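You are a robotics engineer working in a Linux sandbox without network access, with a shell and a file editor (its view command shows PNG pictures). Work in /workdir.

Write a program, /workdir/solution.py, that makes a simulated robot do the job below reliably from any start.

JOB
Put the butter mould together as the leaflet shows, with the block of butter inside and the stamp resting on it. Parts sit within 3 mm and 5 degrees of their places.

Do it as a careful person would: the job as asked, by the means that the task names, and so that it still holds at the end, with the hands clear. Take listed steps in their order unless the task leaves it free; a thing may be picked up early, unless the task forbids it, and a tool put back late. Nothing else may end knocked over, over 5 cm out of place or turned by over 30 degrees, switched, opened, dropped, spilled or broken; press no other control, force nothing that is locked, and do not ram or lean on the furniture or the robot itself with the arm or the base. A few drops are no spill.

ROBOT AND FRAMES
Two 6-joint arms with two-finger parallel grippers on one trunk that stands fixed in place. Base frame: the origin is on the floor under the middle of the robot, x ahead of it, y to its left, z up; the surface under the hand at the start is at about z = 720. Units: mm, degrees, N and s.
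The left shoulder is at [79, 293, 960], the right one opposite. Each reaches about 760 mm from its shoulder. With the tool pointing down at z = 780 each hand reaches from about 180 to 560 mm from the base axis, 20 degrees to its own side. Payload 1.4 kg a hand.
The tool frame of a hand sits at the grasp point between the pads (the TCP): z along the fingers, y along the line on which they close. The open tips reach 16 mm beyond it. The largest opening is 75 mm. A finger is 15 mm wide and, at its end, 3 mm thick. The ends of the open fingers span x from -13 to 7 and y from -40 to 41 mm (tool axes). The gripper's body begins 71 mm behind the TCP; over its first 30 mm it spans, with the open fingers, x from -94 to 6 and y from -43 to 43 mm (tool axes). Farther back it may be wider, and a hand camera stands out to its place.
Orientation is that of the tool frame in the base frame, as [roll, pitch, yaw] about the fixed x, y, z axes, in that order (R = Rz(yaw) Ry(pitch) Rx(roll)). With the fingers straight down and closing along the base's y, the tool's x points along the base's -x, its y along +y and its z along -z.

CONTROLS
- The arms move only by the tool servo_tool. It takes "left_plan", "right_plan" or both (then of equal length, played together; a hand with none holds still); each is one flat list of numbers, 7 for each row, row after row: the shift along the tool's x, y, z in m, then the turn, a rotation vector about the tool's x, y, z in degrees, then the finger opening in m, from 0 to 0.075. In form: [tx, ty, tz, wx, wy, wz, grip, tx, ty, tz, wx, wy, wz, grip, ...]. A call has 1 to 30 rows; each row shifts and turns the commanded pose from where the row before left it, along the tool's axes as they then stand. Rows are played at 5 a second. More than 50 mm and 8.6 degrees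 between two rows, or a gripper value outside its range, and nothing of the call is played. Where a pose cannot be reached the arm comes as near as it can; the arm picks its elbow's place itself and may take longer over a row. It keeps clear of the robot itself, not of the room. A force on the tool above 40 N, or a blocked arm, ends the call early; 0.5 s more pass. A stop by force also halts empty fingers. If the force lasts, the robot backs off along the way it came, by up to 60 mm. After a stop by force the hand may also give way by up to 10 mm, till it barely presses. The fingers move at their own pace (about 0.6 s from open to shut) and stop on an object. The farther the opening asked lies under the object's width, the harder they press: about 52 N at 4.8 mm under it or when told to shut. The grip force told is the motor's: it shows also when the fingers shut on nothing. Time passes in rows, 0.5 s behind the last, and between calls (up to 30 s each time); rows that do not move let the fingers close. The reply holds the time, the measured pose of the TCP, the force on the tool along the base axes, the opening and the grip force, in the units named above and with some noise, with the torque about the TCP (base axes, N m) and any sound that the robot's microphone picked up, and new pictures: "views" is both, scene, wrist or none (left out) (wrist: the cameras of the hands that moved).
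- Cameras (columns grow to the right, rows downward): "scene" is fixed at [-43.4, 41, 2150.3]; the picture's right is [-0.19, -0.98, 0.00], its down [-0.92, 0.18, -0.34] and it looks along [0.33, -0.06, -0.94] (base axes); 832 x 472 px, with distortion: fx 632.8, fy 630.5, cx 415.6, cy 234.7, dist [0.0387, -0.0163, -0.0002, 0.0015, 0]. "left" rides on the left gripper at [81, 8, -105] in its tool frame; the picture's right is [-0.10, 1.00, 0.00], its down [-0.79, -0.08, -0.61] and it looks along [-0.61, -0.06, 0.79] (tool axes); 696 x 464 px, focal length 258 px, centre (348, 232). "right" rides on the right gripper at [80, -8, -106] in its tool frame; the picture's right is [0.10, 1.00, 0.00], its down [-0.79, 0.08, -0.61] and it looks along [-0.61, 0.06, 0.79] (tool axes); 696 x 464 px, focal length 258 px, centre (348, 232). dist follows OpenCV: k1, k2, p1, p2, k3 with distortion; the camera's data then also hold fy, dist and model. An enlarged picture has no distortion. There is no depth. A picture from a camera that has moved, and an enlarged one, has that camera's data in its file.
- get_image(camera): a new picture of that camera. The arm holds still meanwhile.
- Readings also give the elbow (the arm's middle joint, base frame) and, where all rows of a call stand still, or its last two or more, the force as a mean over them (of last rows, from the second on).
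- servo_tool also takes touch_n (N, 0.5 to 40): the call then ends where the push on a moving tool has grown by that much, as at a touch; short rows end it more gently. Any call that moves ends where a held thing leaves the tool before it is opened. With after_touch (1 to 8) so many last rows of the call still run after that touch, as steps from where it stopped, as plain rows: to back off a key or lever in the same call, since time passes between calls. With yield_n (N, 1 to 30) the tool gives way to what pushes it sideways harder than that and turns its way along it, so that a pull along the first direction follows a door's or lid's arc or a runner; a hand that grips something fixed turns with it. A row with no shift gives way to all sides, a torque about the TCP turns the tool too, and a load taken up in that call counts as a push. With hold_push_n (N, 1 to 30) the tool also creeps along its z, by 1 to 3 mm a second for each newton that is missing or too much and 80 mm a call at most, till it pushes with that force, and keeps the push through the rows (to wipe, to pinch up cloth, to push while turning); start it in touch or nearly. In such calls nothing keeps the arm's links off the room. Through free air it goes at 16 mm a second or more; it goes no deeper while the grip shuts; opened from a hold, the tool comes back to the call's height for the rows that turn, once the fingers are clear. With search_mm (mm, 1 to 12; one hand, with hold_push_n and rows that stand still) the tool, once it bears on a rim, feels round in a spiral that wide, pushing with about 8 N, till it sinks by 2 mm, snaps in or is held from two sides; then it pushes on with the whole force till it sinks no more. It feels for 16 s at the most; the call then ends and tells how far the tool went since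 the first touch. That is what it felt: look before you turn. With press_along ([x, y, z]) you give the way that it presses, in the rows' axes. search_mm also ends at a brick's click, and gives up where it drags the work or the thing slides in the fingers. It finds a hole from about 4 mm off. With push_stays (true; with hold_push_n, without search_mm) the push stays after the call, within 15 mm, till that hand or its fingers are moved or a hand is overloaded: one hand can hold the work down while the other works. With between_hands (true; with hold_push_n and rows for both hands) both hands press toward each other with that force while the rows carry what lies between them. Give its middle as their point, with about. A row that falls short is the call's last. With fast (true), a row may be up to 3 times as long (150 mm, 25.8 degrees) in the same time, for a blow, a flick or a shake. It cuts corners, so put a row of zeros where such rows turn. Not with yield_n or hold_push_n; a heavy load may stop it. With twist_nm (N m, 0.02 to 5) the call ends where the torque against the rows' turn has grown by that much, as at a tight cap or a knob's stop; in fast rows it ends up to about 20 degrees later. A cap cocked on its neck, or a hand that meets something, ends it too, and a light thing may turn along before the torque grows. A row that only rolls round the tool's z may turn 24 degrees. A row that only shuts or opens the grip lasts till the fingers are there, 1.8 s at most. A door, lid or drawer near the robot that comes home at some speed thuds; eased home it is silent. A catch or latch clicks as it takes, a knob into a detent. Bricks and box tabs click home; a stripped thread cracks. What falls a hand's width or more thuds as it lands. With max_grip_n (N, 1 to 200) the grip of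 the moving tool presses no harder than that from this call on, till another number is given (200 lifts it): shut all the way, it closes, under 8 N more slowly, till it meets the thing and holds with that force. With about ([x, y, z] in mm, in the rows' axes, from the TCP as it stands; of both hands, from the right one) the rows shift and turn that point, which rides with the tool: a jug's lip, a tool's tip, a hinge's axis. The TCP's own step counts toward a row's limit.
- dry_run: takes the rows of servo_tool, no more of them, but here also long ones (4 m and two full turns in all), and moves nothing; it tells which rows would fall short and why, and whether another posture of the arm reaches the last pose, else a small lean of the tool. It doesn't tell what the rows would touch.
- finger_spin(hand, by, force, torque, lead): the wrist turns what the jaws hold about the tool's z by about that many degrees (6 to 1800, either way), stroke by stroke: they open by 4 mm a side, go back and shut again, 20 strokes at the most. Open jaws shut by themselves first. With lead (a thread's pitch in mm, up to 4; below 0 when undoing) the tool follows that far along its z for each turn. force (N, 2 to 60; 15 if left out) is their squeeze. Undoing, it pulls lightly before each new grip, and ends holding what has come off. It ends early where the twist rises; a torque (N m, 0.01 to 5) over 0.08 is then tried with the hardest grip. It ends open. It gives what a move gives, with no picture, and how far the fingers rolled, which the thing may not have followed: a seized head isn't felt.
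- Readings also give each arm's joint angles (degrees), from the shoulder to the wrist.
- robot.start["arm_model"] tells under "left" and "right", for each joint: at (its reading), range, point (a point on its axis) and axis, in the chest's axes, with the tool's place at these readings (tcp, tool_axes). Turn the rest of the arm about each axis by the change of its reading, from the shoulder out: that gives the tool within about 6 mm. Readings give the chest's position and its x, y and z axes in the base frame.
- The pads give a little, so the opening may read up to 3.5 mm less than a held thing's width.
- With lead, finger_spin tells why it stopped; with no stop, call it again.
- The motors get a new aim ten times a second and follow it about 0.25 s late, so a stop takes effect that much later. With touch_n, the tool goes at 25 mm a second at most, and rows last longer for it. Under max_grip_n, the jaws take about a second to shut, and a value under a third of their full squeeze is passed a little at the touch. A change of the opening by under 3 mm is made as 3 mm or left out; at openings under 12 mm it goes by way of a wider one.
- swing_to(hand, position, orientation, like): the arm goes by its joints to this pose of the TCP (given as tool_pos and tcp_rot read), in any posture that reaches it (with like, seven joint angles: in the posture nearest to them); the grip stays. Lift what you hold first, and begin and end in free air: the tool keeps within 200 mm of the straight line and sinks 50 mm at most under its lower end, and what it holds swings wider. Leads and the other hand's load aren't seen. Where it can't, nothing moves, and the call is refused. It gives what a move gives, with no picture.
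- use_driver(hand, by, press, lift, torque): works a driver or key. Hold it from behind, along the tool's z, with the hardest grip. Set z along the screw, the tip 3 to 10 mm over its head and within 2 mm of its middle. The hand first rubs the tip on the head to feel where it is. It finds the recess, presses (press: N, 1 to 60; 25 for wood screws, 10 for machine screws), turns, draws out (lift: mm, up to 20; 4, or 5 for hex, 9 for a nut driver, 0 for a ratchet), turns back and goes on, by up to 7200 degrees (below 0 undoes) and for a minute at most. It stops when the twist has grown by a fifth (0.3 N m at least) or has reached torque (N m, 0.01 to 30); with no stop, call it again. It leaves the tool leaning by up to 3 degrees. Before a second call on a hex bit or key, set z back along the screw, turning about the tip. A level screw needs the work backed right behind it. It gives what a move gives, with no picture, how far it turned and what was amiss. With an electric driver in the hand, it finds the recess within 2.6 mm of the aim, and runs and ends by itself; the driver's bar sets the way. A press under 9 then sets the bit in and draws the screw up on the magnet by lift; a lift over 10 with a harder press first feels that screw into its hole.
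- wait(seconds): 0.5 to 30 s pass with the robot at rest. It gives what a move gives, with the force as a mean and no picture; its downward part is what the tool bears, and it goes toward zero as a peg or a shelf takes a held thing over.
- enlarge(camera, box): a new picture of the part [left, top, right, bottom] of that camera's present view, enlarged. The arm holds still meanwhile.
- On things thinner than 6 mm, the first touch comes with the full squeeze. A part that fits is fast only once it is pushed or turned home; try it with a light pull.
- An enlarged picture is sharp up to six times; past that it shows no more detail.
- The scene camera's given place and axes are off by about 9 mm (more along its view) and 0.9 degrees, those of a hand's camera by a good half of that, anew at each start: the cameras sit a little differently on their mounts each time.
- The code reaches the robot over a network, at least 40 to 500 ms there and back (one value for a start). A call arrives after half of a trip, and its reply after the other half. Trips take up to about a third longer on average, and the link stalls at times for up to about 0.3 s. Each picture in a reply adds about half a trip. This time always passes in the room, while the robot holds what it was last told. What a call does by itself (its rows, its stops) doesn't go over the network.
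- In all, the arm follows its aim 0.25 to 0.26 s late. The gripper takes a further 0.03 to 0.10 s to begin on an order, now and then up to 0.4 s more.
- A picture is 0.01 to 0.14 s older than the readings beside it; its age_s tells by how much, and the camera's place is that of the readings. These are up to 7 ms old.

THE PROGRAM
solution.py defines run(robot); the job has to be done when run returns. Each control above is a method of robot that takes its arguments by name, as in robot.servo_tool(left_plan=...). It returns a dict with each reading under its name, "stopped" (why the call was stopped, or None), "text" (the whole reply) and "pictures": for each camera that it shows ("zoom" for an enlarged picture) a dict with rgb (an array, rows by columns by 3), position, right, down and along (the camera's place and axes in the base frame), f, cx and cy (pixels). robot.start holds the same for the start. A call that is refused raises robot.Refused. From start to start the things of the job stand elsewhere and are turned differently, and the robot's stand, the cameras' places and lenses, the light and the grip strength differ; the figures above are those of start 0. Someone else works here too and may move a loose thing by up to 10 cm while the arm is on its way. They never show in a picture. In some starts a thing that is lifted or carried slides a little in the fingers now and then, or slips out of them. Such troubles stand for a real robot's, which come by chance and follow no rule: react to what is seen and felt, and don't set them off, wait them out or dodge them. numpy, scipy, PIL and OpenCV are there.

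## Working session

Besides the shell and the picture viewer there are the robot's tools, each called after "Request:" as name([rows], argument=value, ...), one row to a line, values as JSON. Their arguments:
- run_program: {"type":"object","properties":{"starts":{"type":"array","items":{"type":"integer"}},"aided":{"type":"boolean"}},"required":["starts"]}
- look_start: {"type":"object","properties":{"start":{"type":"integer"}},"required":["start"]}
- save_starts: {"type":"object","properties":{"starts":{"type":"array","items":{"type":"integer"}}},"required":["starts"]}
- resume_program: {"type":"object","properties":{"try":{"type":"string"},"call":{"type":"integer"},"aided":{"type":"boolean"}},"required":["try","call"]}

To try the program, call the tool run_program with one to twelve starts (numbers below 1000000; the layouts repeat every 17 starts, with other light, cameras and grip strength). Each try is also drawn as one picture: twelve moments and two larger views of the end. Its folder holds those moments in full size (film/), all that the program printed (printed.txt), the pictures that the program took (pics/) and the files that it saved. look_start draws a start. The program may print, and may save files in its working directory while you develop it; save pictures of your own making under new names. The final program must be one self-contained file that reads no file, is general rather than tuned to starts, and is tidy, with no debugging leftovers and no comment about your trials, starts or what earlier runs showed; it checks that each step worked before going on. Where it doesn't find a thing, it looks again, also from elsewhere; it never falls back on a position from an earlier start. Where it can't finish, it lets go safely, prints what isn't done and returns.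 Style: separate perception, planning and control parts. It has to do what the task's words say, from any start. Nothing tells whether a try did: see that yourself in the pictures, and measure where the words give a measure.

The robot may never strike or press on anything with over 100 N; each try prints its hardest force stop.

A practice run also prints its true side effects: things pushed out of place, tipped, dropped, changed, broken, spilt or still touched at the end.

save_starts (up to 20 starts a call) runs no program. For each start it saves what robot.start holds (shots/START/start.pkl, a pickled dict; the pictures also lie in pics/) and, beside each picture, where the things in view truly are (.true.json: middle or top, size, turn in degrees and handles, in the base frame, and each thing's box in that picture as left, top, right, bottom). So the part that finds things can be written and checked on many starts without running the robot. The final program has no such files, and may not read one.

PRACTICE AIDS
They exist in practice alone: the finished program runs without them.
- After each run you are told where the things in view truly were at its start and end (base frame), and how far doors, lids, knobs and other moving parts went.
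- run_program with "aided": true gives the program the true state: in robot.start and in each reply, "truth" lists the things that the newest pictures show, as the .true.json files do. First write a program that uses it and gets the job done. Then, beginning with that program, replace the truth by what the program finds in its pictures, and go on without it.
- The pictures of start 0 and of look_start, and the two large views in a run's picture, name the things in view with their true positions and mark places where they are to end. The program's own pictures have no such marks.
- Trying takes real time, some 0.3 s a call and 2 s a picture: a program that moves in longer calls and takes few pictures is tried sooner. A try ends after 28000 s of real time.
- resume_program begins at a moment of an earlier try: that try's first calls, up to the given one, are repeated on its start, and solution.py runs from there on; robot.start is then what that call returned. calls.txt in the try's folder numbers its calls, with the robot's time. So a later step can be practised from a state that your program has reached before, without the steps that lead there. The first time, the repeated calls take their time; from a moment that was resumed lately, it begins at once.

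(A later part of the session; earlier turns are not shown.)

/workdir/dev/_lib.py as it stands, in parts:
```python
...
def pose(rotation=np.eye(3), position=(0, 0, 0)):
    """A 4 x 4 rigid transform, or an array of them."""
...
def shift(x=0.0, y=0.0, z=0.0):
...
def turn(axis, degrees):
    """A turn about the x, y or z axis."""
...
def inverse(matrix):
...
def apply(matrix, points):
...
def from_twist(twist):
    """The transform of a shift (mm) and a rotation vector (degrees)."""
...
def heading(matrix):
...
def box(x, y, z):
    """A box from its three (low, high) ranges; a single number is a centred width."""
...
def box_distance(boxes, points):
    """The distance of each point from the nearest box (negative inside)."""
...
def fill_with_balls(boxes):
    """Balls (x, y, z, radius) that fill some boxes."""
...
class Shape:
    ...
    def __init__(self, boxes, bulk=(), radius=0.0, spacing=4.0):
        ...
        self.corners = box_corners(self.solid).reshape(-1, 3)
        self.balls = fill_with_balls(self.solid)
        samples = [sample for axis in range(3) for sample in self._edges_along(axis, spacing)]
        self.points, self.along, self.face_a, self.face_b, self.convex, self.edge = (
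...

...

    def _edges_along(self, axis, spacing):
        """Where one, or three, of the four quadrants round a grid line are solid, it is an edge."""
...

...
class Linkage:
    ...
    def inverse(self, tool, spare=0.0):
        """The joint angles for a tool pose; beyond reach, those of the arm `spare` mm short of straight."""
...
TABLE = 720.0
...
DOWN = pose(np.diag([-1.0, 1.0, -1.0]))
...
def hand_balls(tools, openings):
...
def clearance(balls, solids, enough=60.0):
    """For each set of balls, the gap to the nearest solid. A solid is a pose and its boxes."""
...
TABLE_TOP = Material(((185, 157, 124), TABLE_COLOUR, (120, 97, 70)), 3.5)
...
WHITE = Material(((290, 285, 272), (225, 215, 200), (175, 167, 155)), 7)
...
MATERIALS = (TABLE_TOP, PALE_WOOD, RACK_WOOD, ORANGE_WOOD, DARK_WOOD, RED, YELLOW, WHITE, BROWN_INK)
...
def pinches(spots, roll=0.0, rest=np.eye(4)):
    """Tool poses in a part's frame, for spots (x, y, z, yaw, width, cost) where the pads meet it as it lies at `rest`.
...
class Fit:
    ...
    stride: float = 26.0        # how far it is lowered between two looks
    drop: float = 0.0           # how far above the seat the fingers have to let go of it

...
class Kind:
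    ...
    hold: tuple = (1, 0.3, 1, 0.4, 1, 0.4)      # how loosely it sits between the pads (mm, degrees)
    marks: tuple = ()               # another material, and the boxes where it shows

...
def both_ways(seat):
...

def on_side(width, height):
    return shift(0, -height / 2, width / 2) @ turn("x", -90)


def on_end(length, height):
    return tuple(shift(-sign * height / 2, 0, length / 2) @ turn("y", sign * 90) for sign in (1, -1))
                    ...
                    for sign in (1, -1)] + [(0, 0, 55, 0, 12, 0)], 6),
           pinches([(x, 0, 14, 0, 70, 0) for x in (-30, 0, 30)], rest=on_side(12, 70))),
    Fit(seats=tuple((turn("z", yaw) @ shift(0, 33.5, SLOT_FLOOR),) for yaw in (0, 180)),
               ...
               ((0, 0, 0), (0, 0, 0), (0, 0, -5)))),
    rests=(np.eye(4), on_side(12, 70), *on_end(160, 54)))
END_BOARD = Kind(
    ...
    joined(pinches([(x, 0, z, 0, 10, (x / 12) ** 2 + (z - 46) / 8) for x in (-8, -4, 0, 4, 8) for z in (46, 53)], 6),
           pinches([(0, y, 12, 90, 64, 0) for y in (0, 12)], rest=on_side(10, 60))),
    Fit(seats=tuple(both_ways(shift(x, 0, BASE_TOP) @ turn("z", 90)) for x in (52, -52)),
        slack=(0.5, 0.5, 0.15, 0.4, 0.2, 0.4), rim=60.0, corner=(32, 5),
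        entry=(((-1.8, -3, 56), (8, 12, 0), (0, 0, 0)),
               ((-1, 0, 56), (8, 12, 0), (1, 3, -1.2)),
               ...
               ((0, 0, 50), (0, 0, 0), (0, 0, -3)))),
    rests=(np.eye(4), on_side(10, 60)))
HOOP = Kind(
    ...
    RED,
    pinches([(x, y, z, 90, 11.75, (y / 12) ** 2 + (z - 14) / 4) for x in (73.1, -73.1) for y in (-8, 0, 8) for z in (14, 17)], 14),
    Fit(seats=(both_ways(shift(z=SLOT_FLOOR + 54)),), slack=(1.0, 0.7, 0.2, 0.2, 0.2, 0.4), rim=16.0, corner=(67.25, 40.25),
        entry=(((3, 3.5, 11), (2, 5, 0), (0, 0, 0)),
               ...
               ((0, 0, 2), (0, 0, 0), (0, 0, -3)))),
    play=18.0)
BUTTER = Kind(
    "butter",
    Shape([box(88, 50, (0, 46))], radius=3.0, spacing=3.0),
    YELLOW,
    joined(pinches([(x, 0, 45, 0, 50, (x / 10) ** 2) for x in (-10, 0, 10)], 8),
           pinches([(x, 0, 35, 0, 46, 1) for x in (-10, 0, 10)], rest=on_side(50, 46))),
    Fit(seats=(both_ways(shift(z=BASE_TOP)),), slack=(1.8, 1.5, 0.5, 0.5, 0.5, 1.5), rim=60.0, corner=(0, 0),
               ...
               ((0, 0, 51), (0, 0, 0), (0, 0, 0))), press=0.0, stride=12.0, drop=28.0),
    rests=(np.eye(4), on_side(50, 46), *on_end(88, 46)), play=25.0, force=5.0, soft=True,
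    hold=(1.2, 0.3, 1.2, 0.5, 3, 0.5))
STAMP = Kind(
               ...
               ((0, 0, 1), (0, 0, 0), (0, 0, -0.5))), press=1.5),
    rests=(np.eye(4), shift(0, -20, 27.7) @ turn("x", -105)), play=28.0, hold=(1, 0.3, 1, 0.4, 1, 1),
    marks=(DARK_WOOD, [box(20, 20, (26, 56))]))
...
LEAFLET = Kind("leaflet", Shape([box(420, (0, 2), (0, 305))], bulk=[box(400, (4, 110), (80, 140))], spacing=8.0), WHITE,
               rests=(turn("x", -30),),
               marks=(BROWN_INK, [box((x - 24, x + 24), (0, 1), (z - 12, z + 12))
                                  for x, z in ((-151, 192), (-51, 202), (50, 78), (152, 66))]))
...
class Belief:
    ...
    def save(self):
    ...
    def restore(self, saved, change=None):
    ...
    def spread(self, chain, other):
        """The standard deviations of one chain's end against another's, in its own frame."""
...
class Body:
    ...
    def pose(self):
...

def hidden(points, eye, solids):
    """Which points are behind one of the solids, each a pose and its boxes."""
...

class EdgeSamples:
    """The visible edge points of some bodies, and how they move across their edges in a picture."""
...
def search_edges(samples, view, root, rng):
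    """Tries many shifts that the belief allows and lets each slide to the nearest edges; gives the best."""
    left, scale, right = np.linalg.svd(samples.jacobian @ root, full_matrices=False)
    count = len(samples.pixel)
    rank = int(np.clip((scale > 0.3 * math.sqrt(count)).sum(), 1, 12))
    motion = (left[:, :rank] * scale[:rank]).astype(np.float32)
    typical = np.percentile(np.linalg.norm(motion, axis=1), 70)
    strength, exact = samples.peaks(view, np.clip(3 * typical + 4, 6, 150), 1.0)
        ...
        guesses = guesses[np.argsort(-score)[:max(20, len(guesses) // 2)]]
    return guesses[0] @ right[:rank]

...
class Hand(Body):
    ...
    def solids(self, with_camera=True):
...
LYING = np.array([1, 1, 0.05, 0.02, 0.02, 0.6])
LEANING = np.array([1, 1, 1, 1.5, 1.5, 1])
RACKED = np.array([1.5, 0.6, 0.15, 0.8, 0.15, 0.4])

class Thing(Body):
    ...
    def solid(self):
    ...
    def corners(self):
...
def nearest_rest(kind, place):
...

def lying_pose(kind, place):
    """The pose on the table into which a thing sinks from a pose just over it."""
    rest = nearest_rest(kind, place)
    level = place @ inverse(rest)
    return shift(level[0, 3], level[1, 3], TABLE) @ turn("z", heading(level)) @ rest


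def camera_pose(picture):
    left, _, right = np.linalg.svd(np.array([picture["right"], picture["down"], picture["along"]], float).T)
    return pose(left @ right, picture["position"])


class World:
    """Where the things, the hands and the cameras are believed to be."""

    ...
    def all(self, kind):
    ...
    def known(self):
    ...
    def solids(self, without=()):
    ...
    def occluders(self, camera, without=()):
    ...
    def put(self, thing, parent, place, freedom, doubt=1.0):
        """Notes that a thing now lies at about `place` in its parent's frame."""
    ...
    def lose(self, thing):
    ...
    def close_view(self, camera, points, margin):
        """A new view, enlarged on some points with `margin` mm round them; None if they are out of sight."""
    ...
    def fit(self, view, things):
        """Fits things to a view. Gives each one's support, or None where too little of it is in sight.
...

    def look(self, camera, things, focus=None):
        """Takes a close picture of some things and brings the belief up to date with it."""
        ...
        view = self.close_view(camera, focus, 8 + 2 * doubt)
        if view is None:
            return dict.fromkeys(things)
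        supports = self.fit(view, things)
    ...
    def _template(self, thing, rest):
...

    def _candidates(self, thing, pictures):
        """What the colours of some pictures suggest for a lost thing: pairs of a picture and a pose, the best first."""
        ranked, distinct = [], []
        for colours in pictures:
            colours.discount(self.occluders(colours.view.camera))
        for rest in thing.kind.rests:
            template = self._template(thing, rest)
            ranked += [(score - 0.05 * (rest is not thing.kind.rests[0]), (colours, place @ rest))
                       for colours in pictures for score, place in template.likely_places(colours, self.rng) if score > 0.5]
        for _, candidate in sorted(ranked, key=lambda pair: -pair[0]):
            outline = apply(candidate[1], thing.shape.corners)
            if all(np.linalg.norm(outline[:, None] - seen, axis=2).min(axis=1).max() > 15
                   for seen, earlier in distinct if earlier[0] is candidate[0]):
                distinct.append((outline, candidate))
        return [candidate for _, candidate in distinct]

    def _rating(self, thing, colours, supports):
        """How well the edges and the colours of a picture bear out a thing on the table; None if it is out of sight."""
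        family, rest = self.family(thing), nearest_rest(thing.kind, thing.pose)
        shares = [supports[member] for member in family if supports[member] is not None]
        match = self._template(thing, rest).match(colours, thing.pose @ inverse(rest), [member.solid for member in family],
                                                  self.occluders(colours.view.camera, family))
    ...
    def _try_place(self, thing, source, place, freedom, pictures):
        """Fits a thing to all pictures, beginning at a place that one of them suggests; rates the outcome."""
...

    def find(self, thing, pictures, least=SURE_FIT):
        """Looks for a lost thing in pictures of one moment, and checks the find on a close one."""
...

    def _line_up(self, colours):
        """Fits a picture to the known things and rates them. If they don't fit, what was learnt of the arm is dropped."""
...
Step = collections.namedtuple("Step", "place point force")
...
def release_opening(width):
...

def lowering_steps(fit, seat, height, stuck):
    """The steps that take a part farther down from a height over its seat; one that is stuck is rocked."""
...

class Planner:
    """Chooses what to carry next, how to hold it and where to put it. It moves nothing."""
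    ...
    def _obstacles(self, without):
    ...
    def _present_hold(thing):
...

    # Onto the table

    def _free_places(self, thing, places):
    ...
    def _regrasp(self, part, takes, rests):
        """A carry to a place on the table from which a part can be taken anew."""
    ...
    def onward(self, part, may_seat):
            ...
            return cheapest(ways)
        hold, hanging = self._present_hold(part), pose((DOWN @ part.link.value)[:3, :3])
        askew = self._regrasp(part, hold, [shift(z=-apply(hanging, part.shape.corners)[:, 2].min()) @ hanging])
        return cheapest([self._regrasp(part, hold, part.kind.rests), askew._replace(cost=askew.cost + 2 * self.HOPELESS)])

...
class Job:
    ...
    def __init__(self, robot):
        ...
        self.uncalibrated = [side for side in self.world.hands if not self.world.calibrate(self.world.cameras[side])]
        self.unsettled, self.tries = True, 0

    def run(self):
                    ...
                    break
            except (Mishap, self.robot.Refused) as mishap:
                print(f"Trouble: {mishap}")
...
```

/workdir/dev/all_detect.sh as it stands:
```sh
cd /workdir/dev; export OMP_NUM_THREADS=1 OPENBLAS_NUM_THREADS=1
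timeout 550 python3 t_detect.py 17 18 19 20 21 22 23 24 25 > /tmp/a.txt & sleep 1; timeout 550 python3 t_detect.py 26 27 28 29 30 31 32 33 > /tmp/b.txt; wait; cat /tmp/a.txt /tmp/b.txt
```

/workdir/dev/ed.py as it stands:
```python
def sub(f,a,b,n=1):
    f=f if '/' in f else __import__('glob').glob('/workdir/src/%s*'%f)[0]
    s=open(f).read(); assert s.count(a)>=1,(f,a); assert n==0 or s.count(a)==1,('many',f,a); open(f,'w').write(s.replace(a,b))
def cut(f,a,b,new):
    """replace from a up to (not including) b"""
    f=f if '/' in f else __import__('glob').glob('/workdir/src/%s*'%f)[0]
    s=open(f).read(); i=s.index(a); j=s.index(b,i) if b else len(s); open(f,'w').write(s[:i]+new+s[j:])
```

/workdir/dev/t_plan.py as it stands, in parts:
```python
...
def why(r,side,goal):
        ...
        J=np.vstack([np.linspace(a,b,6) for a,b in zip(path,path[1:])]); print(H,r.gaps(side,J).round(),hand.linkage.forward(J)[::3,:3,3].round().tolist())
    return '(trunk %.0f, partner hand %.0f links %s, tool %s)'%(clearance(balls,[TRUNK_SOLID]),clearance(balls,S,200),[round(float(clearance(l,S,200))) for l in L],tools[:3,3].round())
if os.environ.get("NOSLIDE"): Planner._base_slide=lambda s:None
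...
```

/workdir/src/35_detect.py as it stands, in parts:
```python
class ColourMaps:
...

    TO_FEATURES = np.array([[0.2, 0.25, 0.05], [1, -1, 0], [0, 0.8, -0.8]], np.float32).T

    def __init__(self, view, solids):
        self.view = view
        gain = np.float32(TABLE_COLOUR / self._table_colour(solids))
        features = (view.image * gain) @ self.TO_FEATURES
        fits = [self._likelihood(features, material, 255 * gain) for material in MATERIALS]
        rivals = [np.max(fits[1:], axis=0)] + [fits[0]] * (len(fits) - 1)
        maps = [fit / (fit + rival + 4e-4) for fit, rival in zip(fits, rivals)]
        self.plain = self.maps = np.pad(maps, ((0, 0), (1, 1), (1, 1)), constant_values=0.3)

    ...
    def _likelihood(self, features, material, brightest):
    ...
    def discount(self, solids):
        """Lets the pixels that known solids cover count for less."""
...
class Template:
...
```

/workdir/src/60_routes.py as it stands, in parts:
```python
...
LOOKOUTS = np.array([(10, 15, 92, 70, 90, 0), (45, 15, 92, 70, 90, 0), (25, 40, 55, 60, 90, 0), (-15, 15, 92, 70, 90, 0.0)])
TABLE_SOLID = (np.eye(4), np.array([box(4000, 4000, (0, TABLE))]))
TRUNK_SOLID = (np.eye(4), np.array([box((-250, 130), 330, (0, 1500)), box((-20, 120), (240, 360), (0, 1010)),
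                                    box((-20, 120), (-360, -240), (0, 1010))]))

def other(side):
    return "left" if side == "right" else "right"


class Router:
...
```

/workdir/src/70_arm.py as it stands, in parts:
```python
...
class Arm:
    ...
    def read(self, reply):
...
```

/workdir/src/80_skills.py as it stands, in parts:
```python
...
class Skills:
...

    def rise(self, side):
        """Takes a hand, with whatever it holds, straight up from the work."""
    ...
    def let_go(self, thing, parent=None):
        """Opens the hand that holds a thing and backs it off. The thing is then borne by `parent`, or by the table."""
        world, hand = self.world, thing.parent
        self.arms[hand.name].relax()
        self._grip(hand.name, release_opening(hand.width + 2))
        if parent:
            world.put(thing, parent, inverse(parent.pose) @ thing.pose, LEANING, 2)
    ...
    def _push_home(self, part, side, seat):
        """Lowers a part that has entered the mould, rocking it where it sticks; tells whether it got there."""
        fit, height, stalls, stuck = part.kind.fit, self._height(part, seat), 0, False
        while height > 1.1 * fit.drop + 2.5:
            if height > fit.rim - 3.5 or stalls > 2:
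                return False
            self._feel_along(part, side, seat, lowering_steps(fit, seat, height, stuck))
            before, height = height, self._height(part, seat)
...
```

```bash
cd /workdir && cp -r src src_old3 && cat > /tmp/e.py <<'EOF'
import sys; sys.path.insert(0,'dev')
from ed import *
# robust decomposition
sub('30',"""    left, scale, right = np.linalg.svd(samples.jacobian @ root, full_matrices=False)
    count = len(samples.pixel)
    rank = int(np.clip((scale > 0.3 * math.sqrt(count)).sum(), 1, 12))
    motion = (left[:, :rank] * scale[:rank]).astype(np.float32)
""","""    count, motion = len(samples.pixel), samples.jacobian @ root
    effects, modes = np.linalg.eigh(motion.T @ motion)
    rank = int(np.clip((effects > 0.09 * count).sum(), 1, 12))
    motion = (motion @ modes[:, -rank:]).astype(np.float32)
""")
sub('30',"return guesses[0] @ right[:rank]","return modes[:, -rank:] @ guesses[0]")
# end board entry
cut('26',"        entry=(((-1.8, -3, 56)","    rests=(np.eye(4), on_side(10, 60)))","""        entry=(((-1.3, -3, 56), (8, 12, 0), (0, 0, 0)),
               ((0, 0, 56), (8, 12, 0), (0, 2.5, -1.2)),
               ((0.5, 0, 55), (8, 3, 0), (0, 1.2, -1.5)),
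               ((1, 0, 53), (4, 0, 0), (0, 0, -1)),
               ((1, 0, 53), (1, 0, 3), (0, 0, -1)),
               ((1, 0, 53), (1, 0, -3), (0, 0, -1)),
               ((-1, 0, 50), (0, 0, 3), (0, 0, -1)),
               ((0, 0, 48), (0, 0, 0), (0, 0, -1)))),
""")
cut('62',"def lowering_steps","class Planner",'''def lowering_steps(fit, seat, height, last, stuck):
    """The steps that take a part from a height over its seat towards the last height; one that is stuck is rocked."""
    goal = max(height - (4 if stuck else fit.stride), last)
    press = fit.press * (1.5 if stuck else 1 if goal == last else 0.3)
    rows = [(min(height + 10, fit.rim - 4), turn("z", angle), 0) for angle in (3.5, -3.5) if stuck]
    rows += [(goal, turn(axis, angle), press) for axis in "xy" for angle in (2, -2) if stuck] + [(goal, np.eye(4), press)]
    return [Step(shift(z=z) @ seat @ rock, np.zeros(3), (0, 0, -force)) for z, rock, force in rows]


''')
sub('62',"""    # Onto the table
""",'''    def release_height(self, part, seat):
        """How far above its seat a held part has to be let go, for the fingers to have room to open."""
        heights = part.kind.fit.drop * np.linspace(0.8, 1.4, 25)
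        tools = self.world.base.pose @ shift(z=heights) @ seat @ inverse(part.link.value)
        return heights[clearance(hand_balls(tools, release_opening(part.parent.width)), self._obstacles([part]), 2.5).argmax()]

    # Onto the table
''')
sub('26',"# how far above the seat the fingers have to let go of it","# about how far above the seat the fingers have to let go of it")
sub('80',"""        fit, height, stalls, stuck = part.kind.fit, self._height(part, seat), 0, False
        while height > 1.1 * fit.drop + 2.5:
""","""        fit, last = part.kind.fit, self.planner.release_height(part, seat)
        height, stalls, stuck = self._height(part, seat), 0, False
        while height > 1.1 * last + 2.5:
""")
sub('80',"lowering_steps(fit, seat, height, stuck)","lowering_steps(fit, seat, height, last, stuck)")
sub('80',"""        world, hand = self.world, thing.parent
        self.arms[hand.name].relax()
        self._grip(hand.name, release_opening(hand.width + 2))
""","""        world, hand = self.world, thing.parent
        self.arms[hand.name].relax()
        self._open(hand, release_opening(hand.width + 2), thing.kind.force)
""")
sub('80',"""    def rise(self, side):""",'''    def _open(self, hand, opening, force):
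        """Opens the fingers. Where they spread against something, they come off it and go a little higher."""
        for _ in range(3):
            self._grip(hand.name, opening)
            if hand.width > opening - 2:
                return
            self._grip(hand.name, max(hand.width - 3, 0), force)
            self._glide(hand.name, [shift(z=4) @ hand.pose], 5)

    def rise(self, side):''')
sub('90',"except (Mishap, self.robot.Refused) as mishap:","except self.troubles as mishap:",0)
sub('90',"        self.unsettled, self.tries = True, 0\n","        self.unsettled, self.tries, self.troubles = True, 0, (Mishap, robot.Refused, np.linalg.LinAlgError)\n")
EOF
python3 /tmp/e.py; grep -n "rays_blocked\|nearest_rest\|\.rests\|discount\|\.plain" src/*.py; cat runs/022_start9/pics/082_scene.json | tr -d ' \n' | cut -c1-600; echo; grep -n "get_image" runs/022_start9/calls.txt | head -20 | tr '\n' ';'; ls runs/022_start9/pics | grep -v zoom | grep png | tr '\n' ' '
```

```text
src/10_geometry.py:93:def rays_blocked(boxes, eye, points):
src/30_fit.py:131:        suspects = np.flatnonzero(~result & rays_blocked(hull, start, ends))
src/30_fit.py:133:            result[suspects] = rays_blocked(boxes, start, ends[suspects])
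src/35_detect.py:13:        self.plain = self.maps = np.pad(maps, ((0, 0), (1, 1), (1, 1)), constant_values=0.3)
src/35_detect.py:29:    def discount(self, solids):
src/35_detect.py:31:        covered = np.zeros(self.plain.shape[1:], np.uint8)
src/35_detect.py:36:        self.maps = self.plain * np.float32(1 - 0.5 * covered)
src/35_detect.py:106:        return self._score(colours.plain[(self.materials[seen], *colours.cells(place, self.points[seen]))], seen)
src/40_world.py:68:def nearest_rest(kind, place):
src/40_world.py:69:    return max(kind.rests, key=lambda rest: (place @ inverse(rest))[2, 2])
src/40_world.py:74:    rest = nearest_rest(kind, place)
src/40_world.py:292:            colours.discount(self.occluders(colours.view.camera))
src/40_world.py:293:        for rest in thing.kind.rests:
src/40_world.py:295:            ranked += [(score - 0.05 * (rest is not thing.kind.rests[0]), (colours, place @ rest))
src/40_world.py:306:        family, rest = self.family(thing), nearest_rest(thing.kind, thing.pose)
src/62_plan.py:245:            detours.append(self._regrasp(part, self._takes(part), part.kind.rests))
src/62_plan.py:278:        return cheapest([self._regrasp(part, hold, part.kind.rests), askew._replace(cost=askew.cost + 2 * self.HOPELESS)])
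{"position":[113.0,-1030.8,1765.6],"right":[0.9576,-0.288,0.0],"down":[-0.2153,-0.7158,-0.6643],"along":[0.1913,0.6361,-0.7475],"f":632.8,"cx":415.6,"cy":234.7,"fy":630.5,"dist":[0.0387,-0.0163,-0.0002,0.0015,0],"model":"radial","age_s":0.071}

5:5 9.1 s get_image;6:6 9.5 s get_image;7:7 9.9 s get_image;50:50 118.0 s get_image;51:51 118.4 s get_image;52:52 118.8 s get_image;54:54 127.9 s get_image;55:55 128.3 s get_image;56:56 128.7 s get_image;59:59 140.2 s get_image;60:60 140.6 s get_image;61:61 141.0 s get_image;64:64 154.8 s get_image;65:65 155.2 s get_image;66:66 155.5 s get_image;81:81 194.3 s get_image;82:82 194.7 s get_image;83:83 195.0 s get_image;85:85 203.7 s get_image;86:86 204.1 s get_image;000_left.png 000_right.png 000_scene.png 006_scene.png 007_left.png 008_right.png 065_scene.png 066_left.png 067_right.png 070_scene.png 071_left.png 072_right.png 076_scene.png 077_left.png 078_right.png 082_scene.png 083_left.png 084_right.png 102_scene.png 103_left.png 104_right.png 106_scene.png 107_left.png 108_right.png 112_scene.png 113_left.png 114_right.png 118_scene.png 119_left.png 120_right.png 124_scene.png 125_left.png 126_right.png 130_scene.png 131_left.png 132_right.png 136_scene.png 137_left.png 138_right.png 142_scene.png 143_left.png 144_right.png 147_scene.png 148_left.png 149_right.png 151_scene.png 152_left.png 153_right.png 155_scene.png 156_left.png 157_right.png 160_scene.png 161_left.png 162_right.png 165_scene.png 166_left.png 167_right.png 
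```

```bash
cd /workdir && cat > /tmp/e.py <<'EOF'
import sys; sys.path.insert(0,'dev')
from ed import *
cut('10',"def rays_blocked",None,'''def first_hits(boxes, eye, points):
    """What share of each sight line from `eye` to `points` lies in front of all boxes."""
    step = points - eye
    step[np.abs(step) < 1e-9] = 1e-9
    ends = (boxes - eye)[None] / step[:, None, None]
    enter, leave = ends.min(axis=2).max(axis=2), ends.max(axis=2).min(axis=2)
    return np.where((enter < leave) & (leave > 0), enter, 1.0).min(axis=1, initial=1.0)
''')
cut('30',"def hidden(","class EdgeSamples",'''def free_sight(points, eye, solids):
    """What share of the way to each point lies in front of all solids. A solid is a pose and its boxes."""
    shares = np.ones(len(points))
    for frame, boxes in solids:
        local = inverse(frame)
        ends, start = apply(local, points), apply(local, eye)
        hull = np.array([[boxes[:, 0].min(axis=0), boxes[:, 1].max(axis=0)]])
        suspects = np.flatnonzero(first_hits(hull, start, ends) < shares)
        if len(suspects):
            shares[suspects] = np.minimum(shares[suspects], first_hits(boxes, start, ends[suspects]))
    return shares


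def hidden(points, eye, solids):
    return free_sight(points, eye, solids) < 1


''')
sub('20',"""        self.balls = fill_with_balls(self.solid)
""","""        self.middle = (self.corners.min(axis=0) + self.corners.max(axis=0)) / 2
        self.balls = fill_with_balls(self.solid)
""")
sub('20',"""    def _edges_along(""",'''    def turned(self, axis, degrees):
        """A turn about its middle."""
        return shift(*self.middle) @ turn(axis, degrees) @ shift(*-self.middle)

    def surface(self, count, rng):
        """Points spread evenly over its outside, and the normals there."""
        sizes = self.solid[:, 1] - self.solid[:, 0]
        areas = (sizes.prod(axis=1, keepdims=True) / sizes).ravel()
        owner, axis = np.divmod(rng.choice(len(areas), 4 * count, p=areas / areas.sum()), 3)
        normals = np.eye(3)[axis] * rng.choice((-1, 1), (len(axis), 1))
        low, high = self.solid[owner].swapaxes(0, 1)
        points = np.clip(rng.uniform(low, high) + sizes.max() * normals, low, high)
        first_owner = np.argmax([box_distance(one[None], points) < 1e-6 for one in self.solid], axis=0)
        keep = np.flatnonzero((first_owner == owner) & (box_distance(self.solid, points + 0.01 * normals) > 0))[:count]
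        return points[keep], normals[keep]

    def _edges_along(''')
# table solid belongs to the room
sub('60',"TABLE_SOLID = (np.eye(4), np.array([box(4000, 4000, (0, TABLE))]))\n","")
s=open('src/60_routes.py').read(); i=s.index('TRUNK_SOLID'); j=s.index('\n\n\ndef other'); trunk=s[i:j]
open('src/60_routes.py','w').write(s[:i].rstrip('\n')+s[j:])
s=open('src/25_room.py').read().lstrip('\n')
open('src/25_room.py','w').write("TABLE_SOLID = (np.eye(4), np.array([box(4000, 4000, (0, TABLE))]))\n"+trunk+"\n\n\n"+s)
sub('35',"""        fits = [self._likelihood(features, material, 255 * gain) for material in MATERIALS]
        rivals = [np.max(fits[1:], axis=0)] + [fits[0]] * (len(fits) - 1)
        maps = [fit / (fit + rival + 4e-4) for fit, rival in zip(fits, rivals)]
""","""        self.fits = np.array([self._likelihood(features, material, 255 * gain) for material in MATERIALS])
        rivals = [self.fits[1:].max(axis=0)] + [self.fits[0]] * (len(MATERIALS) - 1)
        maps = [fit / (fit + rival + self.ANY_COLOUR) for fit, rival in zip(self.fits, rivals)]
""")
sub('35',"""np.float32).T

    def __init__""","""np.float32).T
    ANY_COLOUR = 4e-4

    def __init__""")
s=open('src/35_detect.py').read().rstrip('\n')+'''


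class Silhouette:
    """How much of its own colour a part would cover in a picture, where no known thing accounts for that colour."""

    FAR = 4000.0

    def __init__(self, colours, layers):
        """The layers are what is known to be in the picture: pairs of some solids and their material."""
        self.colours, view = colours, colours.view
        pixels = np.dstack(np.meshgrid(*(np.arange(0.5, size, 2) for size in view.size)))
        far = apply(view.pose, self.FAR * np.insert((pixels - view.centre) / view.focal, 2, 1, axis=2)).reshape(-1, 3)
        shares = np.reshape([free_sight(far, view.pose[:3, 3], solids) for solids, _ in layers], (-1, *pixels.shape[:2]))
        whole = np.ix_(np.arange(view.size[1]) // 2, np.arange(view.size[0]) // 2)
        expected = np.array([MATERIALS.index(material) for _, material in layers])[shares.argmin(axis=0)[whole]]
        rival = np.take_along_axis(colours.fits, expected[None], 0) + colours.fits[0] + colours.ANY_COLOUR
        table = cv2.erode(np.uint8(colours.plain[0] > 0.7), np.ones((5, 5)))
        if table.any():
            cv2.fillConvexPoly(table, cv2.convexHull(cv2.findNonZero(table)), 1)
        self.votes = np.minimum(np.pad((colours.fits - rival) / (colours.fits + rival), ((0, 0), (1, 1), (1, 1))), table)
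        self.depth = np.pad(self.FAR * shares.min(axis=0)[whole], 1)

    def evidence(self, places, points, materials):
        """From 1 where the picture shows a point's material to -1 where it doesn't; 0 where the point is hidden."""
        cells = self.colours.cells(places, points)
        depths = apply(inverse(self.colours.view.pose) @ places, points)[..., 2]
        return self.votes[(materials, *cells)] * (depths < self.depth[cells] + 4)

    def score(self, places, points, normals, materials):
        """The evidence of the surface that faces the camera, by its area in the picture."""
        eyes = (inverse(places) @ self.colours.view.pose)[..., :3, 3]
        areas = np.maximum(eyes / np.linalg.norm(eyes, axis=-1, keepdims=True) @ normals.T, 0)
        return 4 * (areas * self.evidence(places, points, materials)).mean(axis=-1)


def tumbled_places(kind, silhouettes, rng):
    """The poses of all sorts in which a part may lie, the likeliest first; each with the picture that shows it best."""
    points, normals = kind.shape.surface(240, rng)
    materials = np.full(len(points), MATERIALS.index(kind.material))
    if kind.marks:
        materials[box_distance(kind.shape.boxes, points) > 0.5] = MATERIALS.index(kind.marks[0])
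    points = points - kind.shape.middle

    def scores(places, count=None):
        surface = points[:count], normals[:count], materials[:count]
        return np.array([silhouette.score(places, *surface) for silhouette in silhouettes]) - 3e-4 * places[..., 2, 3]

    spots = np.mgrid[150:900:8, -700:600:8, TABLE + 6:TABLE + 130:12].reshape(3, -1).T
    evidence = sum(silhouette.evidence(np.eye(4), spots, MATERIALS.index(kind.material)) for silhouette in silhouettes)
    spots = spots[np.argsort(-evidence)[(1500 * rng.random(16000) ** 2).astype(int)]]
    places = pose(Rotation.random(len(spots), rng).as_matrix(), spots) @ shift(*-rng.choice(points, len(spots)).T)
    places = places[np.argsort(-scores(places, 80).sum(axis=0))[:160]]
    for step in (12, 10, 8, 7, 6, 5, 4, 3, 2, 1.5):
        twists = step * np.vstack([np.zeros(6), rng.normal(size=(50, 6)) * rng.random((50, 1))])
        guesses = places[:, None] @ [from_twist(twist * (1, 1, 1, 2.5, 1.5, 1.5)) for twist in twists]
        totals = scores(guesses).sum(axis=0)
        best = np.argsort(-totals.max(axis=1))[:int(0.85 * len(places))]
        places = guesses[best, totals.argmax(axis=1)[best]]
    return [(silhouettes[best].colours, place @ shift(*-kind.shape.middle))
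            for best, place in zip(scores(places).argmax(axis=0), places)]


def distinct(candidates, shape):
    """Leaves out the pairs of a picture and a pose that are much like an earlier one."""
    kept = []
    for source, place in candidates:
        gaps = (np.linalg.norm(apply(place, shape.corners)[:, None] - apply(earlier, shape.corners), axis=2)
                for picture, earlier in kept if picture is source)
        if all(gap.min(axis=1).max() > 15 for gap in gaps):
            kept.append((source, place))
    return kept
'''
open('src/35_detect.py','w').write(s)
sub('40',"RACKED = ","TUMBLED = np.array([1, 1, 1, 2, 2, 2])\nRACKED = ")
cut('40',"def nearest_rest","def camera_pose",'''def lying_pose(kind, place):
    """The pose on the table into which a thing sinks from a pose just over it."""
    rest = max(kind.rests, key=lambda rest: (place @ inverse(rest))[2, 2])
    level = place @ inverse(rest)
    return shift(level[0, 3], level[1, 3], TABLE) @ turn("z", heading(level)) @ rest


def grounded(shape, place):
    """A pose over the origin with the same rotation, and the shape's lowest corner at height 0."""
    rotation = pose(place[:3, :3])
    return shift(z=-apply(rotation, shape.corners)[:, 2].min()) @ rotation


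''')
sub('62',"""        hold, hanging = self._present_hold(part), pose((DOWN @ part.link.value)[:3, :3])
        askew = self._regrasp(part, hold, [shift(z=-apply(hanging, part.shape.corners)[:, 2].min()) @ hanging])
""","""        hold = self._present_hold(part)
        askew = self._regrasp(part, hold, [grounded(part.shape, DOWN @ part.link.value)])
""")
cut('40',"    def _candidates(","    def _rating(",'''    def _candidates(self, thing, pictures):
        """What the colours suggest for a lost thing, as it should stand or else as it may have fallen.

        Each suggestion is a picture, a pose, and the thing's freedom there.
        """
        kind, rest = thing.kind, thing.kind.rests[0]
        template, ranked = self._template(thing, rest), []
        for colours in pictures:
            colours.discount(self.occluders(colours.view.camera))
            ranked += [(score, (colours, place @ rest)) for score, place in template.likely_places(colours, self.rng)]
        standing = [candidate for score, candidate in sorted(ranked, key=lambda pair: -pair[0]) if score > 0.5]
        for source, place in distinct(standing, thing.shape)[:6]:
            yield source, place, LEANING if kind in (BUTTER, LEAFLET) else LYING
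        if kind.fit and len(pictures) > 1:
            layers = [([TABLE_SOLID], TABLE_TOP)] + [([one.solid], one.kind.material) for one in self.known() if one is not thing]
            silhouettes = [Silhouette(colours, layers + [(self.occluders(colours.view.camera, self.things), WHITE)])
                           for colours in pictures]
            for source, place in distinct(tumbled_places(kind, silhouettes, self.rng), thing.shape)[:8]:
                yield source, place, TUMBLED

''')
sub('40',"family, rest = self.family(thing), nearest_rest(thing.kind, thing.pose)","family, rest = self.family(thing), grounded(thing.shape, thing.pose)")
cut('40',"    def find(","    def _line_up(",'''    def _confirm(self, thing, cameras):
        """Checks a find on close pictures; these also tell it from a pose that looks the same from afar."""
        kind, family, trials = thing.kind, self.family(thing), []
        views = list(filter(None, (self._view_of(camera, family) for camera in cameras)))
        for twin in (None, kind.twin)[:1 + bool(kind.twin)]:
            if twin:
                self.put(thing, None, thing.pose @ thing.shape.turned(*twin), TUMBLED, 2)
            supports = [share for share in (self.fit(view, family)[thing] for view in views) if share is not None]
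            trials.append((np.mean(sorted(supports)[-2:] or 0) + 0.04 * abs(thing.pose[2, 2]), thing.freedom, self.belief.save()))
        support, thing.freedom, state = max(trials, key=lambda trial: trial[0])
        self.belief.restore(state)
        if kind.reversible and thing.pose[:3, 2] @ (-0.5, 0, 1) < 0:
            self.put(thing, None, thing.pose @ thing.shape.turned("y", 180), thing.freedom, 2)
        return support > (self.SURE_FIT if kind.fit else self.GOOD_FIT)

    def find(self, thing, pictures, least=SURE_FIT):
        """Looks for a lost thing in pictures of one moment."""
        prior, trials = self.belief.save(), []
        for source, place, freedom in self._candidates(thing, pictures):
            rating = self._try_place(thing, source, place, freedom, pictures)
            trials.append((rating, source, freedom, self.belief.save()))
            self.belief.restore(prior)
            if rating > self.PLAIN_FIT:
                break
        for rating, source, thing.freedom, state in sorted(trials, key=lambda trial: -trial[0])[:2]:
            self.belief.restore(state)
            if rating > least and self._confirm(thing, [one.view.camera for one in pictures if thing.kind.fit or one is source]):
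                return True
        self.belief.restore(prior)
        self.lose(thing)
        return False

''')
cut('40',"    def look(self","        if view is None:\n            return dict",'''    def _view_of(self, camera, things, focus=None):
        """A close view of some things, or of some points among them, as wide as the doubt about their places needs."""
        doubt = max(self.belief.spread(thing.chain, self.cameras[camera].chain)[:3].max() for thing in things)
        focus = np.vstack([thing.corners for thing in things]) if focus is None else focus
        return self.close_view(camera, focus, 8 + 2 * doubt)

    def look(self, camera, things, focus=None):
        """Takes a close picture of some things and brings the belief up to date with it."""
        view = self._view_of(camera, things, focus)
''')
sub('26',"    marks: tuple = () ","""    twin: tuple = ()                # the axis and angle of a turn after which it looks almost the same
    reversible: bool = False        # whether it is the same upside down
    marks: tuple = () """)
cut('26',"def on_side(","def on_end(",'''def on_side(width, height):
    return tuple(shift(0, -sign * height / 2, width / 2) @ turn("x", -sign * 90) for sign in (1, -1))


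''')
sub('26',"""           pinches([(x, 0, 14, 0, 70, 0) for x in (-30, 0, 30)], rest=on_side(12, 70))),""",
"""           *(pinches([(x, 0, z, 0, 70, abs(x) / 80 + (z - 11) / 4) for x in (-48, 0, 48) for z in (11, 16)], 10, rest)
             for rest in on_side(12, 70))),""")
sub('26',"rests=(np.eye(4), on_side(12, 70), *on_end(160, 54)))",'rests=(np.eye(4), *on_side(12, 70), *on_end(160, 54)), twin=("y", 180))')
sub('26',"""           pinches([(0, y, 12, 90, 64, 0) for y in (0, 12)], rest=on_side(10, 60))),""",
"""           *(pinches([(0, 0, z, yaw, width, (z - 10) / 4) for yaw, width in ((90, 64), (0, 60)) for z in (10, 15.5)], 10, rest)
             for rest in on_side(10, 60))),""")
sub('26',"rests=(np.eye(4), on_side(10, 60)))",'rests=(np.eye(4), *on_side(10, 60), *on_end(64, 60)), twin=("y", 90), reversible=True)')
sub('26',"""    pinches([(x, y, z, 90, 11.75, (y / 12) ** 2 + (z - 14) / 4) for x in (73.1, -73.1) for y in (-8, 0, 8) for z in (14, 17)], 14),""",
"""    pinches([(x, y, z, 90, 11.75, (y / 12) ** 2 + (z - 14) / 4) for x in (73.1, -73.1) for y in (-8, 0, 8) for z in (14, 17)]
            + [(x, y, 14, 0, 11.75, abs(x) / 40) for x in (-40, 0, 40) for y in (46.1, -46.1)], 14),""")
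sub('26',"    play=18.0)","    play=18.0, reversible=True)")
sub('26',"""           pinches([(x, 0, 35, 0, 46, 1) for x in (-10, 0, 10)], rest=on_side(50, 46))),""",
"""           *(pinches([(x, 0, 35, 0, 46, 1) for x in (-10, 0, 10)], 8, rest) for rest in on_side(50, 46)),
           *(pinches([(0, 0, 70, yaw, width, 2) for yaw, width in ((0, 50), (90, 46))], 8, rest) for rest in on_end(88, 46))),""")
sub('26',"rests=(np.eye(4), on_side(50, 46), *on_end(88, 46)), play=25.0, force=5.0, soft=True,\n    hold=(1.2, 0.3, 1.2, 0.5, 3, 0.5))",
'rests=(np.eye(4), *on_side(50, 46), *on_end(88, 46)), play=25.0, force=5.0, soft=True,\n    hold=(1.2, 0.3, 1.2, 0.5, 3, 0.5), twin=("x", 90), reversible=True)')
sub('26',"rests=(np.eye(4), shift(0, -20, 27.7) @ turn(\"x\", -105)), play=28.0, hold=(1, 0.3, 1, 0.4, 1, 1),","rests=(np.eye(4), *both_ways(shift(0, -20, 27.7) @ turn(\"x\", -105))), play=28.0, hold=(1, 0.3, 1, 0.4, 1, 1),")
EOF
python3 /tmp/e.py; cat dev/t_detect.py; cat dev/t_plan.py | head -40; time bash dev/all_detect.sh
```

```text
from offline import *
from mont import mont
import os
_t=World._try_place; _f=World.find; _m=Template.match; LOG=[]; O=[]; M=[]
def m(self,*a):
    r=_m(self,*a); M.append('%s%s'%(a[0].view.camera[0],'-' if r is None else '%.0f'%(100*r))); return r
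Template.match=m
def tp(self,thing,*a):
    M.clear(); r=_t(self,thing,*a); e=error(thing,TR); LOG.append((r,'%.2f(%s)%s'%(r,''.join(M),'' if e is None else '[%.0f/%.0f]'%e),e)); return r
def f(self,th,*a):
    LOG.clear(); v=_f(self,th,*a); L=sorted(LOG,key=lambda t:-t[0]); e=error(th,TR) if v else None
    if not v or len(L)>1 or (e and (e[0]>45 or abs(e[1])>4)):
        wrong=[l for l in L[1:] if l[2] and (l[2][0]>45 or abs(l[2][1])>8)]
        O.append('%s:%s %s'%(th.name[:5],'' if v else 'NONE',' '.join(l[1] for l in L[:1]+wrong[:1])))
    return v
World._try_place=tp; World.find=f
for n in map(int,sys.argv[1:]):
    t0=time.time(); R,arms,w,cal=parked(n); TR=LAYOUTS[n%17]; O.clear()
    pics=w.survey()
    E=[e for e in (error(th,TR) for th in w.known()) if e]
    print(n,all(cal),'LOST' ,[t.name for t in w.lost()],'err %.0f/%.0f'%tuple(np.abs(E).max(0)),' | '.join(O),'%.0fs'%(time.time()-t0),flush=True)
    mont([overlay(w,p.view,w.known()) for p in pics],f'/tmp/det{n}.png',2)
from offline import *
def seed(w,truth):
    T=lambda t,z,dy=0:shift(t['centre'][0],t['centre'][1],z)@turn('z',t['yaw']+dy)
    by=collections.defaultdict(list)
    for t in truth: by[t['name']].append(t)
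    for kind in (BASE,HOOP,STAMP,SLAB,BUTTER):
        for t in by[NAMES[kind.name]][:1]: w.put(w.all(kind)[0],None,T(t,t['centre'][2]-23 if kind is BUTTER else 720),LYING)
def describe(c):
    if c.thing is None: return 'NO WAY'
    s='%s/%s %.1f'%(c.thing.name[:5],c.side[0],c.cost)
    if c.place is not None: s+=' -> TABLE(%.0f,%.0f,%.0f d%.0f/%.0f)'%(c.place[0,3],c.place[1,3],heading(c.place),*offset(c.place,c.thing.pose))
    return s
import os
def why(r,side,goal):
    w=r.world; hand=w.hands[side]; *links,_,tools=hand.linkage.frames(goal); balls=r._balls(side,tools)
    L=[placed_balls(*p) for p in zip(links,LINK_BALLS)]; S=w.hands[other(side)].solids()
    ends=hand.linkage.forward([hand.joints,goal]); b=r._balls(side,ends); low=(b[...,2]-b[...,3]).min(1)-TABLE
    for H in (90,145,250):
        path=[hand.joints]+list(r.within_reach(side,shift(z=np.maximum(H-low,0))@ends,8.0))+[goal]
        J=np.vstack([np.linspace(a,b,6) for a,b in zip(path,path[1:])]); print(H,r.gaps(side,J).round(),hand.linkage.forward(J)[::3,:3,3].round().tolist())
    return '(trunk %.0f, partner hand %.0f links %s, tool %s)'%(clearance(balls,[TRUNK_SOLID]),clearance(balls,S,200),[round(float(clearance(l,S,200))) for l in L],tools[:3,3].round())
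if os.environ.get("NOSLIDE"): Planner._base_slide=lambda s:None
for n in map(int,sys.argv[1:]):
    R,arms,w,cal=parked(n); w.survey()
    for th in w.lost():
        if th.kind is SHORT_RACK: t=[t for t in LAYOUTS[n%17] if t['name']=='short board rack'][0]; w.put(th,None,shift(*t['centre'][:2],720)@turn('z',t['yaw']),LYING)
    w.note_ground(); P=Planner(w); r=Router(w); o=[]; t0=time.time()
    for h in w.hands.values(): h.link.reading=POST-h.link.value
    for _ in range(14):
        t=time.time(); c=P.next_carry()
        if c is None: break
        o.append(describe(c)+('[%.0fs]'%(time.time()-t) if time.time()-t>3 else ''))
        if c.thing is None: break
        h=w.hands[c.side]; w.hands[other(c.side)].link.reading=POST-w.hands[other(c.side)].link.value
        h.width=min(75,c.width+c.thing.kind.play)
        if r.route(c.side,r.within_reach(c.side,shift(z=30)@c.thing.pose@c.taken@shift(z=-45))) is None: o[-1]+=' NOROUTE1'+why(r,c.side,r.within_reach(c.side,shift(z=30)@c.thing.pose@c.taken@shift(z=-45)))
        h.link.reading=r.within_reach(c.side,shift(z=26)@c.thing.pose@c.taken)-h.link.value; h.width=c.width
        w.put(c.thing,h,inverse(c.held),HELD)
        if c.seat is not None:
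            if r.route(c.side,r.within_reach(c.side,w.base.pose@shift(z=c.thing.kind.fit.rim+32)@c.seat@c.held)) is None: o[-1]+=' NOROUTE2'
17 True LOST [] err 2/0 long :NONE 0.74(s67)[6/0] 0.59(s76)[370/63] | short: 0.80(s74)[16/0] 0.61(s70)[494/26] | long : 0.82(r89s71l82)[1/-0] 0.69(r80s63l70)[4/8] | butte: 0.81(r90s65l63)[1/-0] 0.60(s60l65r79)[3/11] | slab: 0.81(s83l-r-)[2/0] 0.52(s59l25r-)[623/-78] 14s
18 True LOST [] err 6/1 long :NONE 0.66(s51)[9/-0] 0.63(s70)[405/-64] | short: 0.81(s78)[4/-0] 0.71(s74)[25/-90] | long : 0.74(s56l84r48)[5/-0] 0.58(r54s30l62)[45/-1] 9s
19 True LOST [] err 4/1 long :NONE 0.75(s70) | short: 0.80(s78)[7/-0] 0.00(s46)[285/56] | long : 0.82(l87s70r79) | leafl: 0.86(r89s87l87) | stamp: 0.73(s87l-r-)[2/-0] 0.69(s79l-r-)[4/-29] | slab: 0.80(s81l-r-)[1/1] 0.58(r73s55l44)[455/-11] 13s
20 True LOST [] err 3/2 long :NONE 0.70(s61)[9/0] 0.61(s57)[22/-75] | short: 0.75(s68)[12/0] 0.61(s52)[159/-83] | long : 0.76(r57s70l75)[2/0] 0.61(l68s62r63)[17/83] 9s
21 True LOST [] err 5/1 base: 0.80(s95)[5/0] 0.60(s56)[26/-89] | long :NONE 0.74(s70)[2/0] 0.64(s68)[20/-85] | short:NONE 0.72(s59)[5/0] 0.63(s66)[558/41] | long : 0.79(r63s68l87)[5/-0] 0.64(l76s58r58)[14/84] | short: 0.81(s59l74r81)[2/-1] 0.61(r71s54l61)[3/84] | leafl: 0.85(r87s85l86) 12s
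22 True LOST [] err 6/1 base: 0.81(s94)[17/-0] 0.63(s74)[62/-86] | long : 0.78(s74)[12/0] 0.69(s74)[6/79] 7s
23 True LOST [] err 7/1 base: 0.82(s93)[27/-0] | long : 0.77(s75)[26/0] 0.66(s66)[46/67] 7s
24 True LOST [] err 12/1 long :NONE 0.71(s63)[18/-0] 0.63(s58)[39/-67] | short: 0.80(s80)[24/0] 0.59(s73)[348/-5] | long : 0.81(l88s63r84)[10/-0] 0.68(l87s62r78)[8/8] 10s
25 True LOST [] err 5/1 base: 0.81(s94)[20/0] 0.69(s73)[63/0] | long :NONE 0.74(s69) | short:NONE 0.72(s73)[23/1] 0.66(s66)[25/-89] | long : 0.80(r81s66l89) | short: 0.79(l55s75r82)[3/-0] 0.62(r73s69l54)[8/-83] 12s
26 True LOST [] err 11/10 long :NONE 0.71(s60)[9/0] 0.64(s59)[24/75] | short: 0.77(s74)[4/-0] 0.65(s63)[9/89] | long : 0.78(s61l82r64)[10/-0] 0.65(l87s67r59)[12/-81] | butte: 0.79(s71l-r-)[11/-2] 0.61(s60l-r-)[11/89] | slab: 0.85(r96s97l-)[8/0] 14s
27 True LOST [] err 43/3 long :NONE 0.72(s66)[11/0] 0.65(s68)[18/-90] | short: 0.81(s83)[11/2] 0.64(s61)[30/-71] | hoop:NONE 0.00(s59)[430/86] 0.00(s57)[423/86] | long : 0.75(l76s64r68)[13/1] 0.64(l78s63r66)[23/-73] | leafl: 0.85(l85s86r88) | slab: 0.74(s88l-r67)[43/2] 0.55(s61l37r-)[630/-24] 10s
28 True LOST [] err 4/1 base:NONE 0.62(s60)[377/-73] 0.62(s66)[342/27] | long :NONE 0.75(s67) | short: 0.80(s77)[15/0] 0.60(s52)[750/4] | base: 0.78(r92s49l85)[3/-1] | long : 0.82(r88s65l86) | butte: 0.83(l82s84r70)[2/-0] 0.50(s90l57r6)[91/87] 10s
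29 True LOST ['short rack'] err 11/1 base: 0.81(s94)[12/-0] 0.63(s63)[94/-0] | long :NONE 0.00(s-)[12/-0] 0.00(s60)[372/10] | short:NONE 0.59(s38)[889/-40] 0.58(s52)[270/67] | long : 0.78(l82s63r60)[6/-1] 0.66(l88s-r55)[22/-66] | short:NONE 0.59(r83s-l42)[457/62] 0.58(r71s-l45)[462/57] | butte: 0.82(s80l-r-)[11/0] 0.60(s61l-r-)[17/16] 15s
30 True LOST [] err 11/1 long :NONE 0.60(s39) | short:NONE 0.63(s38)[17/1] 0.56(s65)[471/0] | hoop:NONE 0.00(s-)[81/-3] | long : 0.73(s44l91r57) | short: 0.72(l52s47r83)[1/1] 0.62(r78s49l49)[2/-87] | leafl: 0.84(s85l83r85) | butte: 0.84(s85l-r-)[11/-0] 0.00(l37)[645/-16] 17s
31 True LOST [] err 7/1 long :NONE 0.71(s63)[17/0] 0.63(s60)[38/80] | short: 0.80(s77)[27/1] 0.62(s67)[520/-13] | long : 0.76(r61s62l77)[5/-0] 0.59(l86s50r52)[19/-69] 10s
32 True LOST [] err 7/1 long :NONE 0.70(s56)[12/1] 0.62(s50)[77/-1] | short: 0.75(s67)[16/1] 0.65(s56)[57/67] | long : 0.79(r80s54l82)[6/0] 0.66(r83s59l70)[7/-69] | butte: 0.85(s73l80r78)[5/-0] 0.54(l76s45r62)[20/34] 10s
33 True LOST [] err 5/1 long :NONE 0.70(s58)[24/-0] 0.65(s72)[404/-72] | short: 0.77(s71)[27/-0] 0.59(s62)[408/8] | long : 0.75(r56s64l76)[5/-0] 0.61(l87s61r44)[14/14] 10s
real	1m36.839s
user	2m58.368s
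sys	0m10.463s
```

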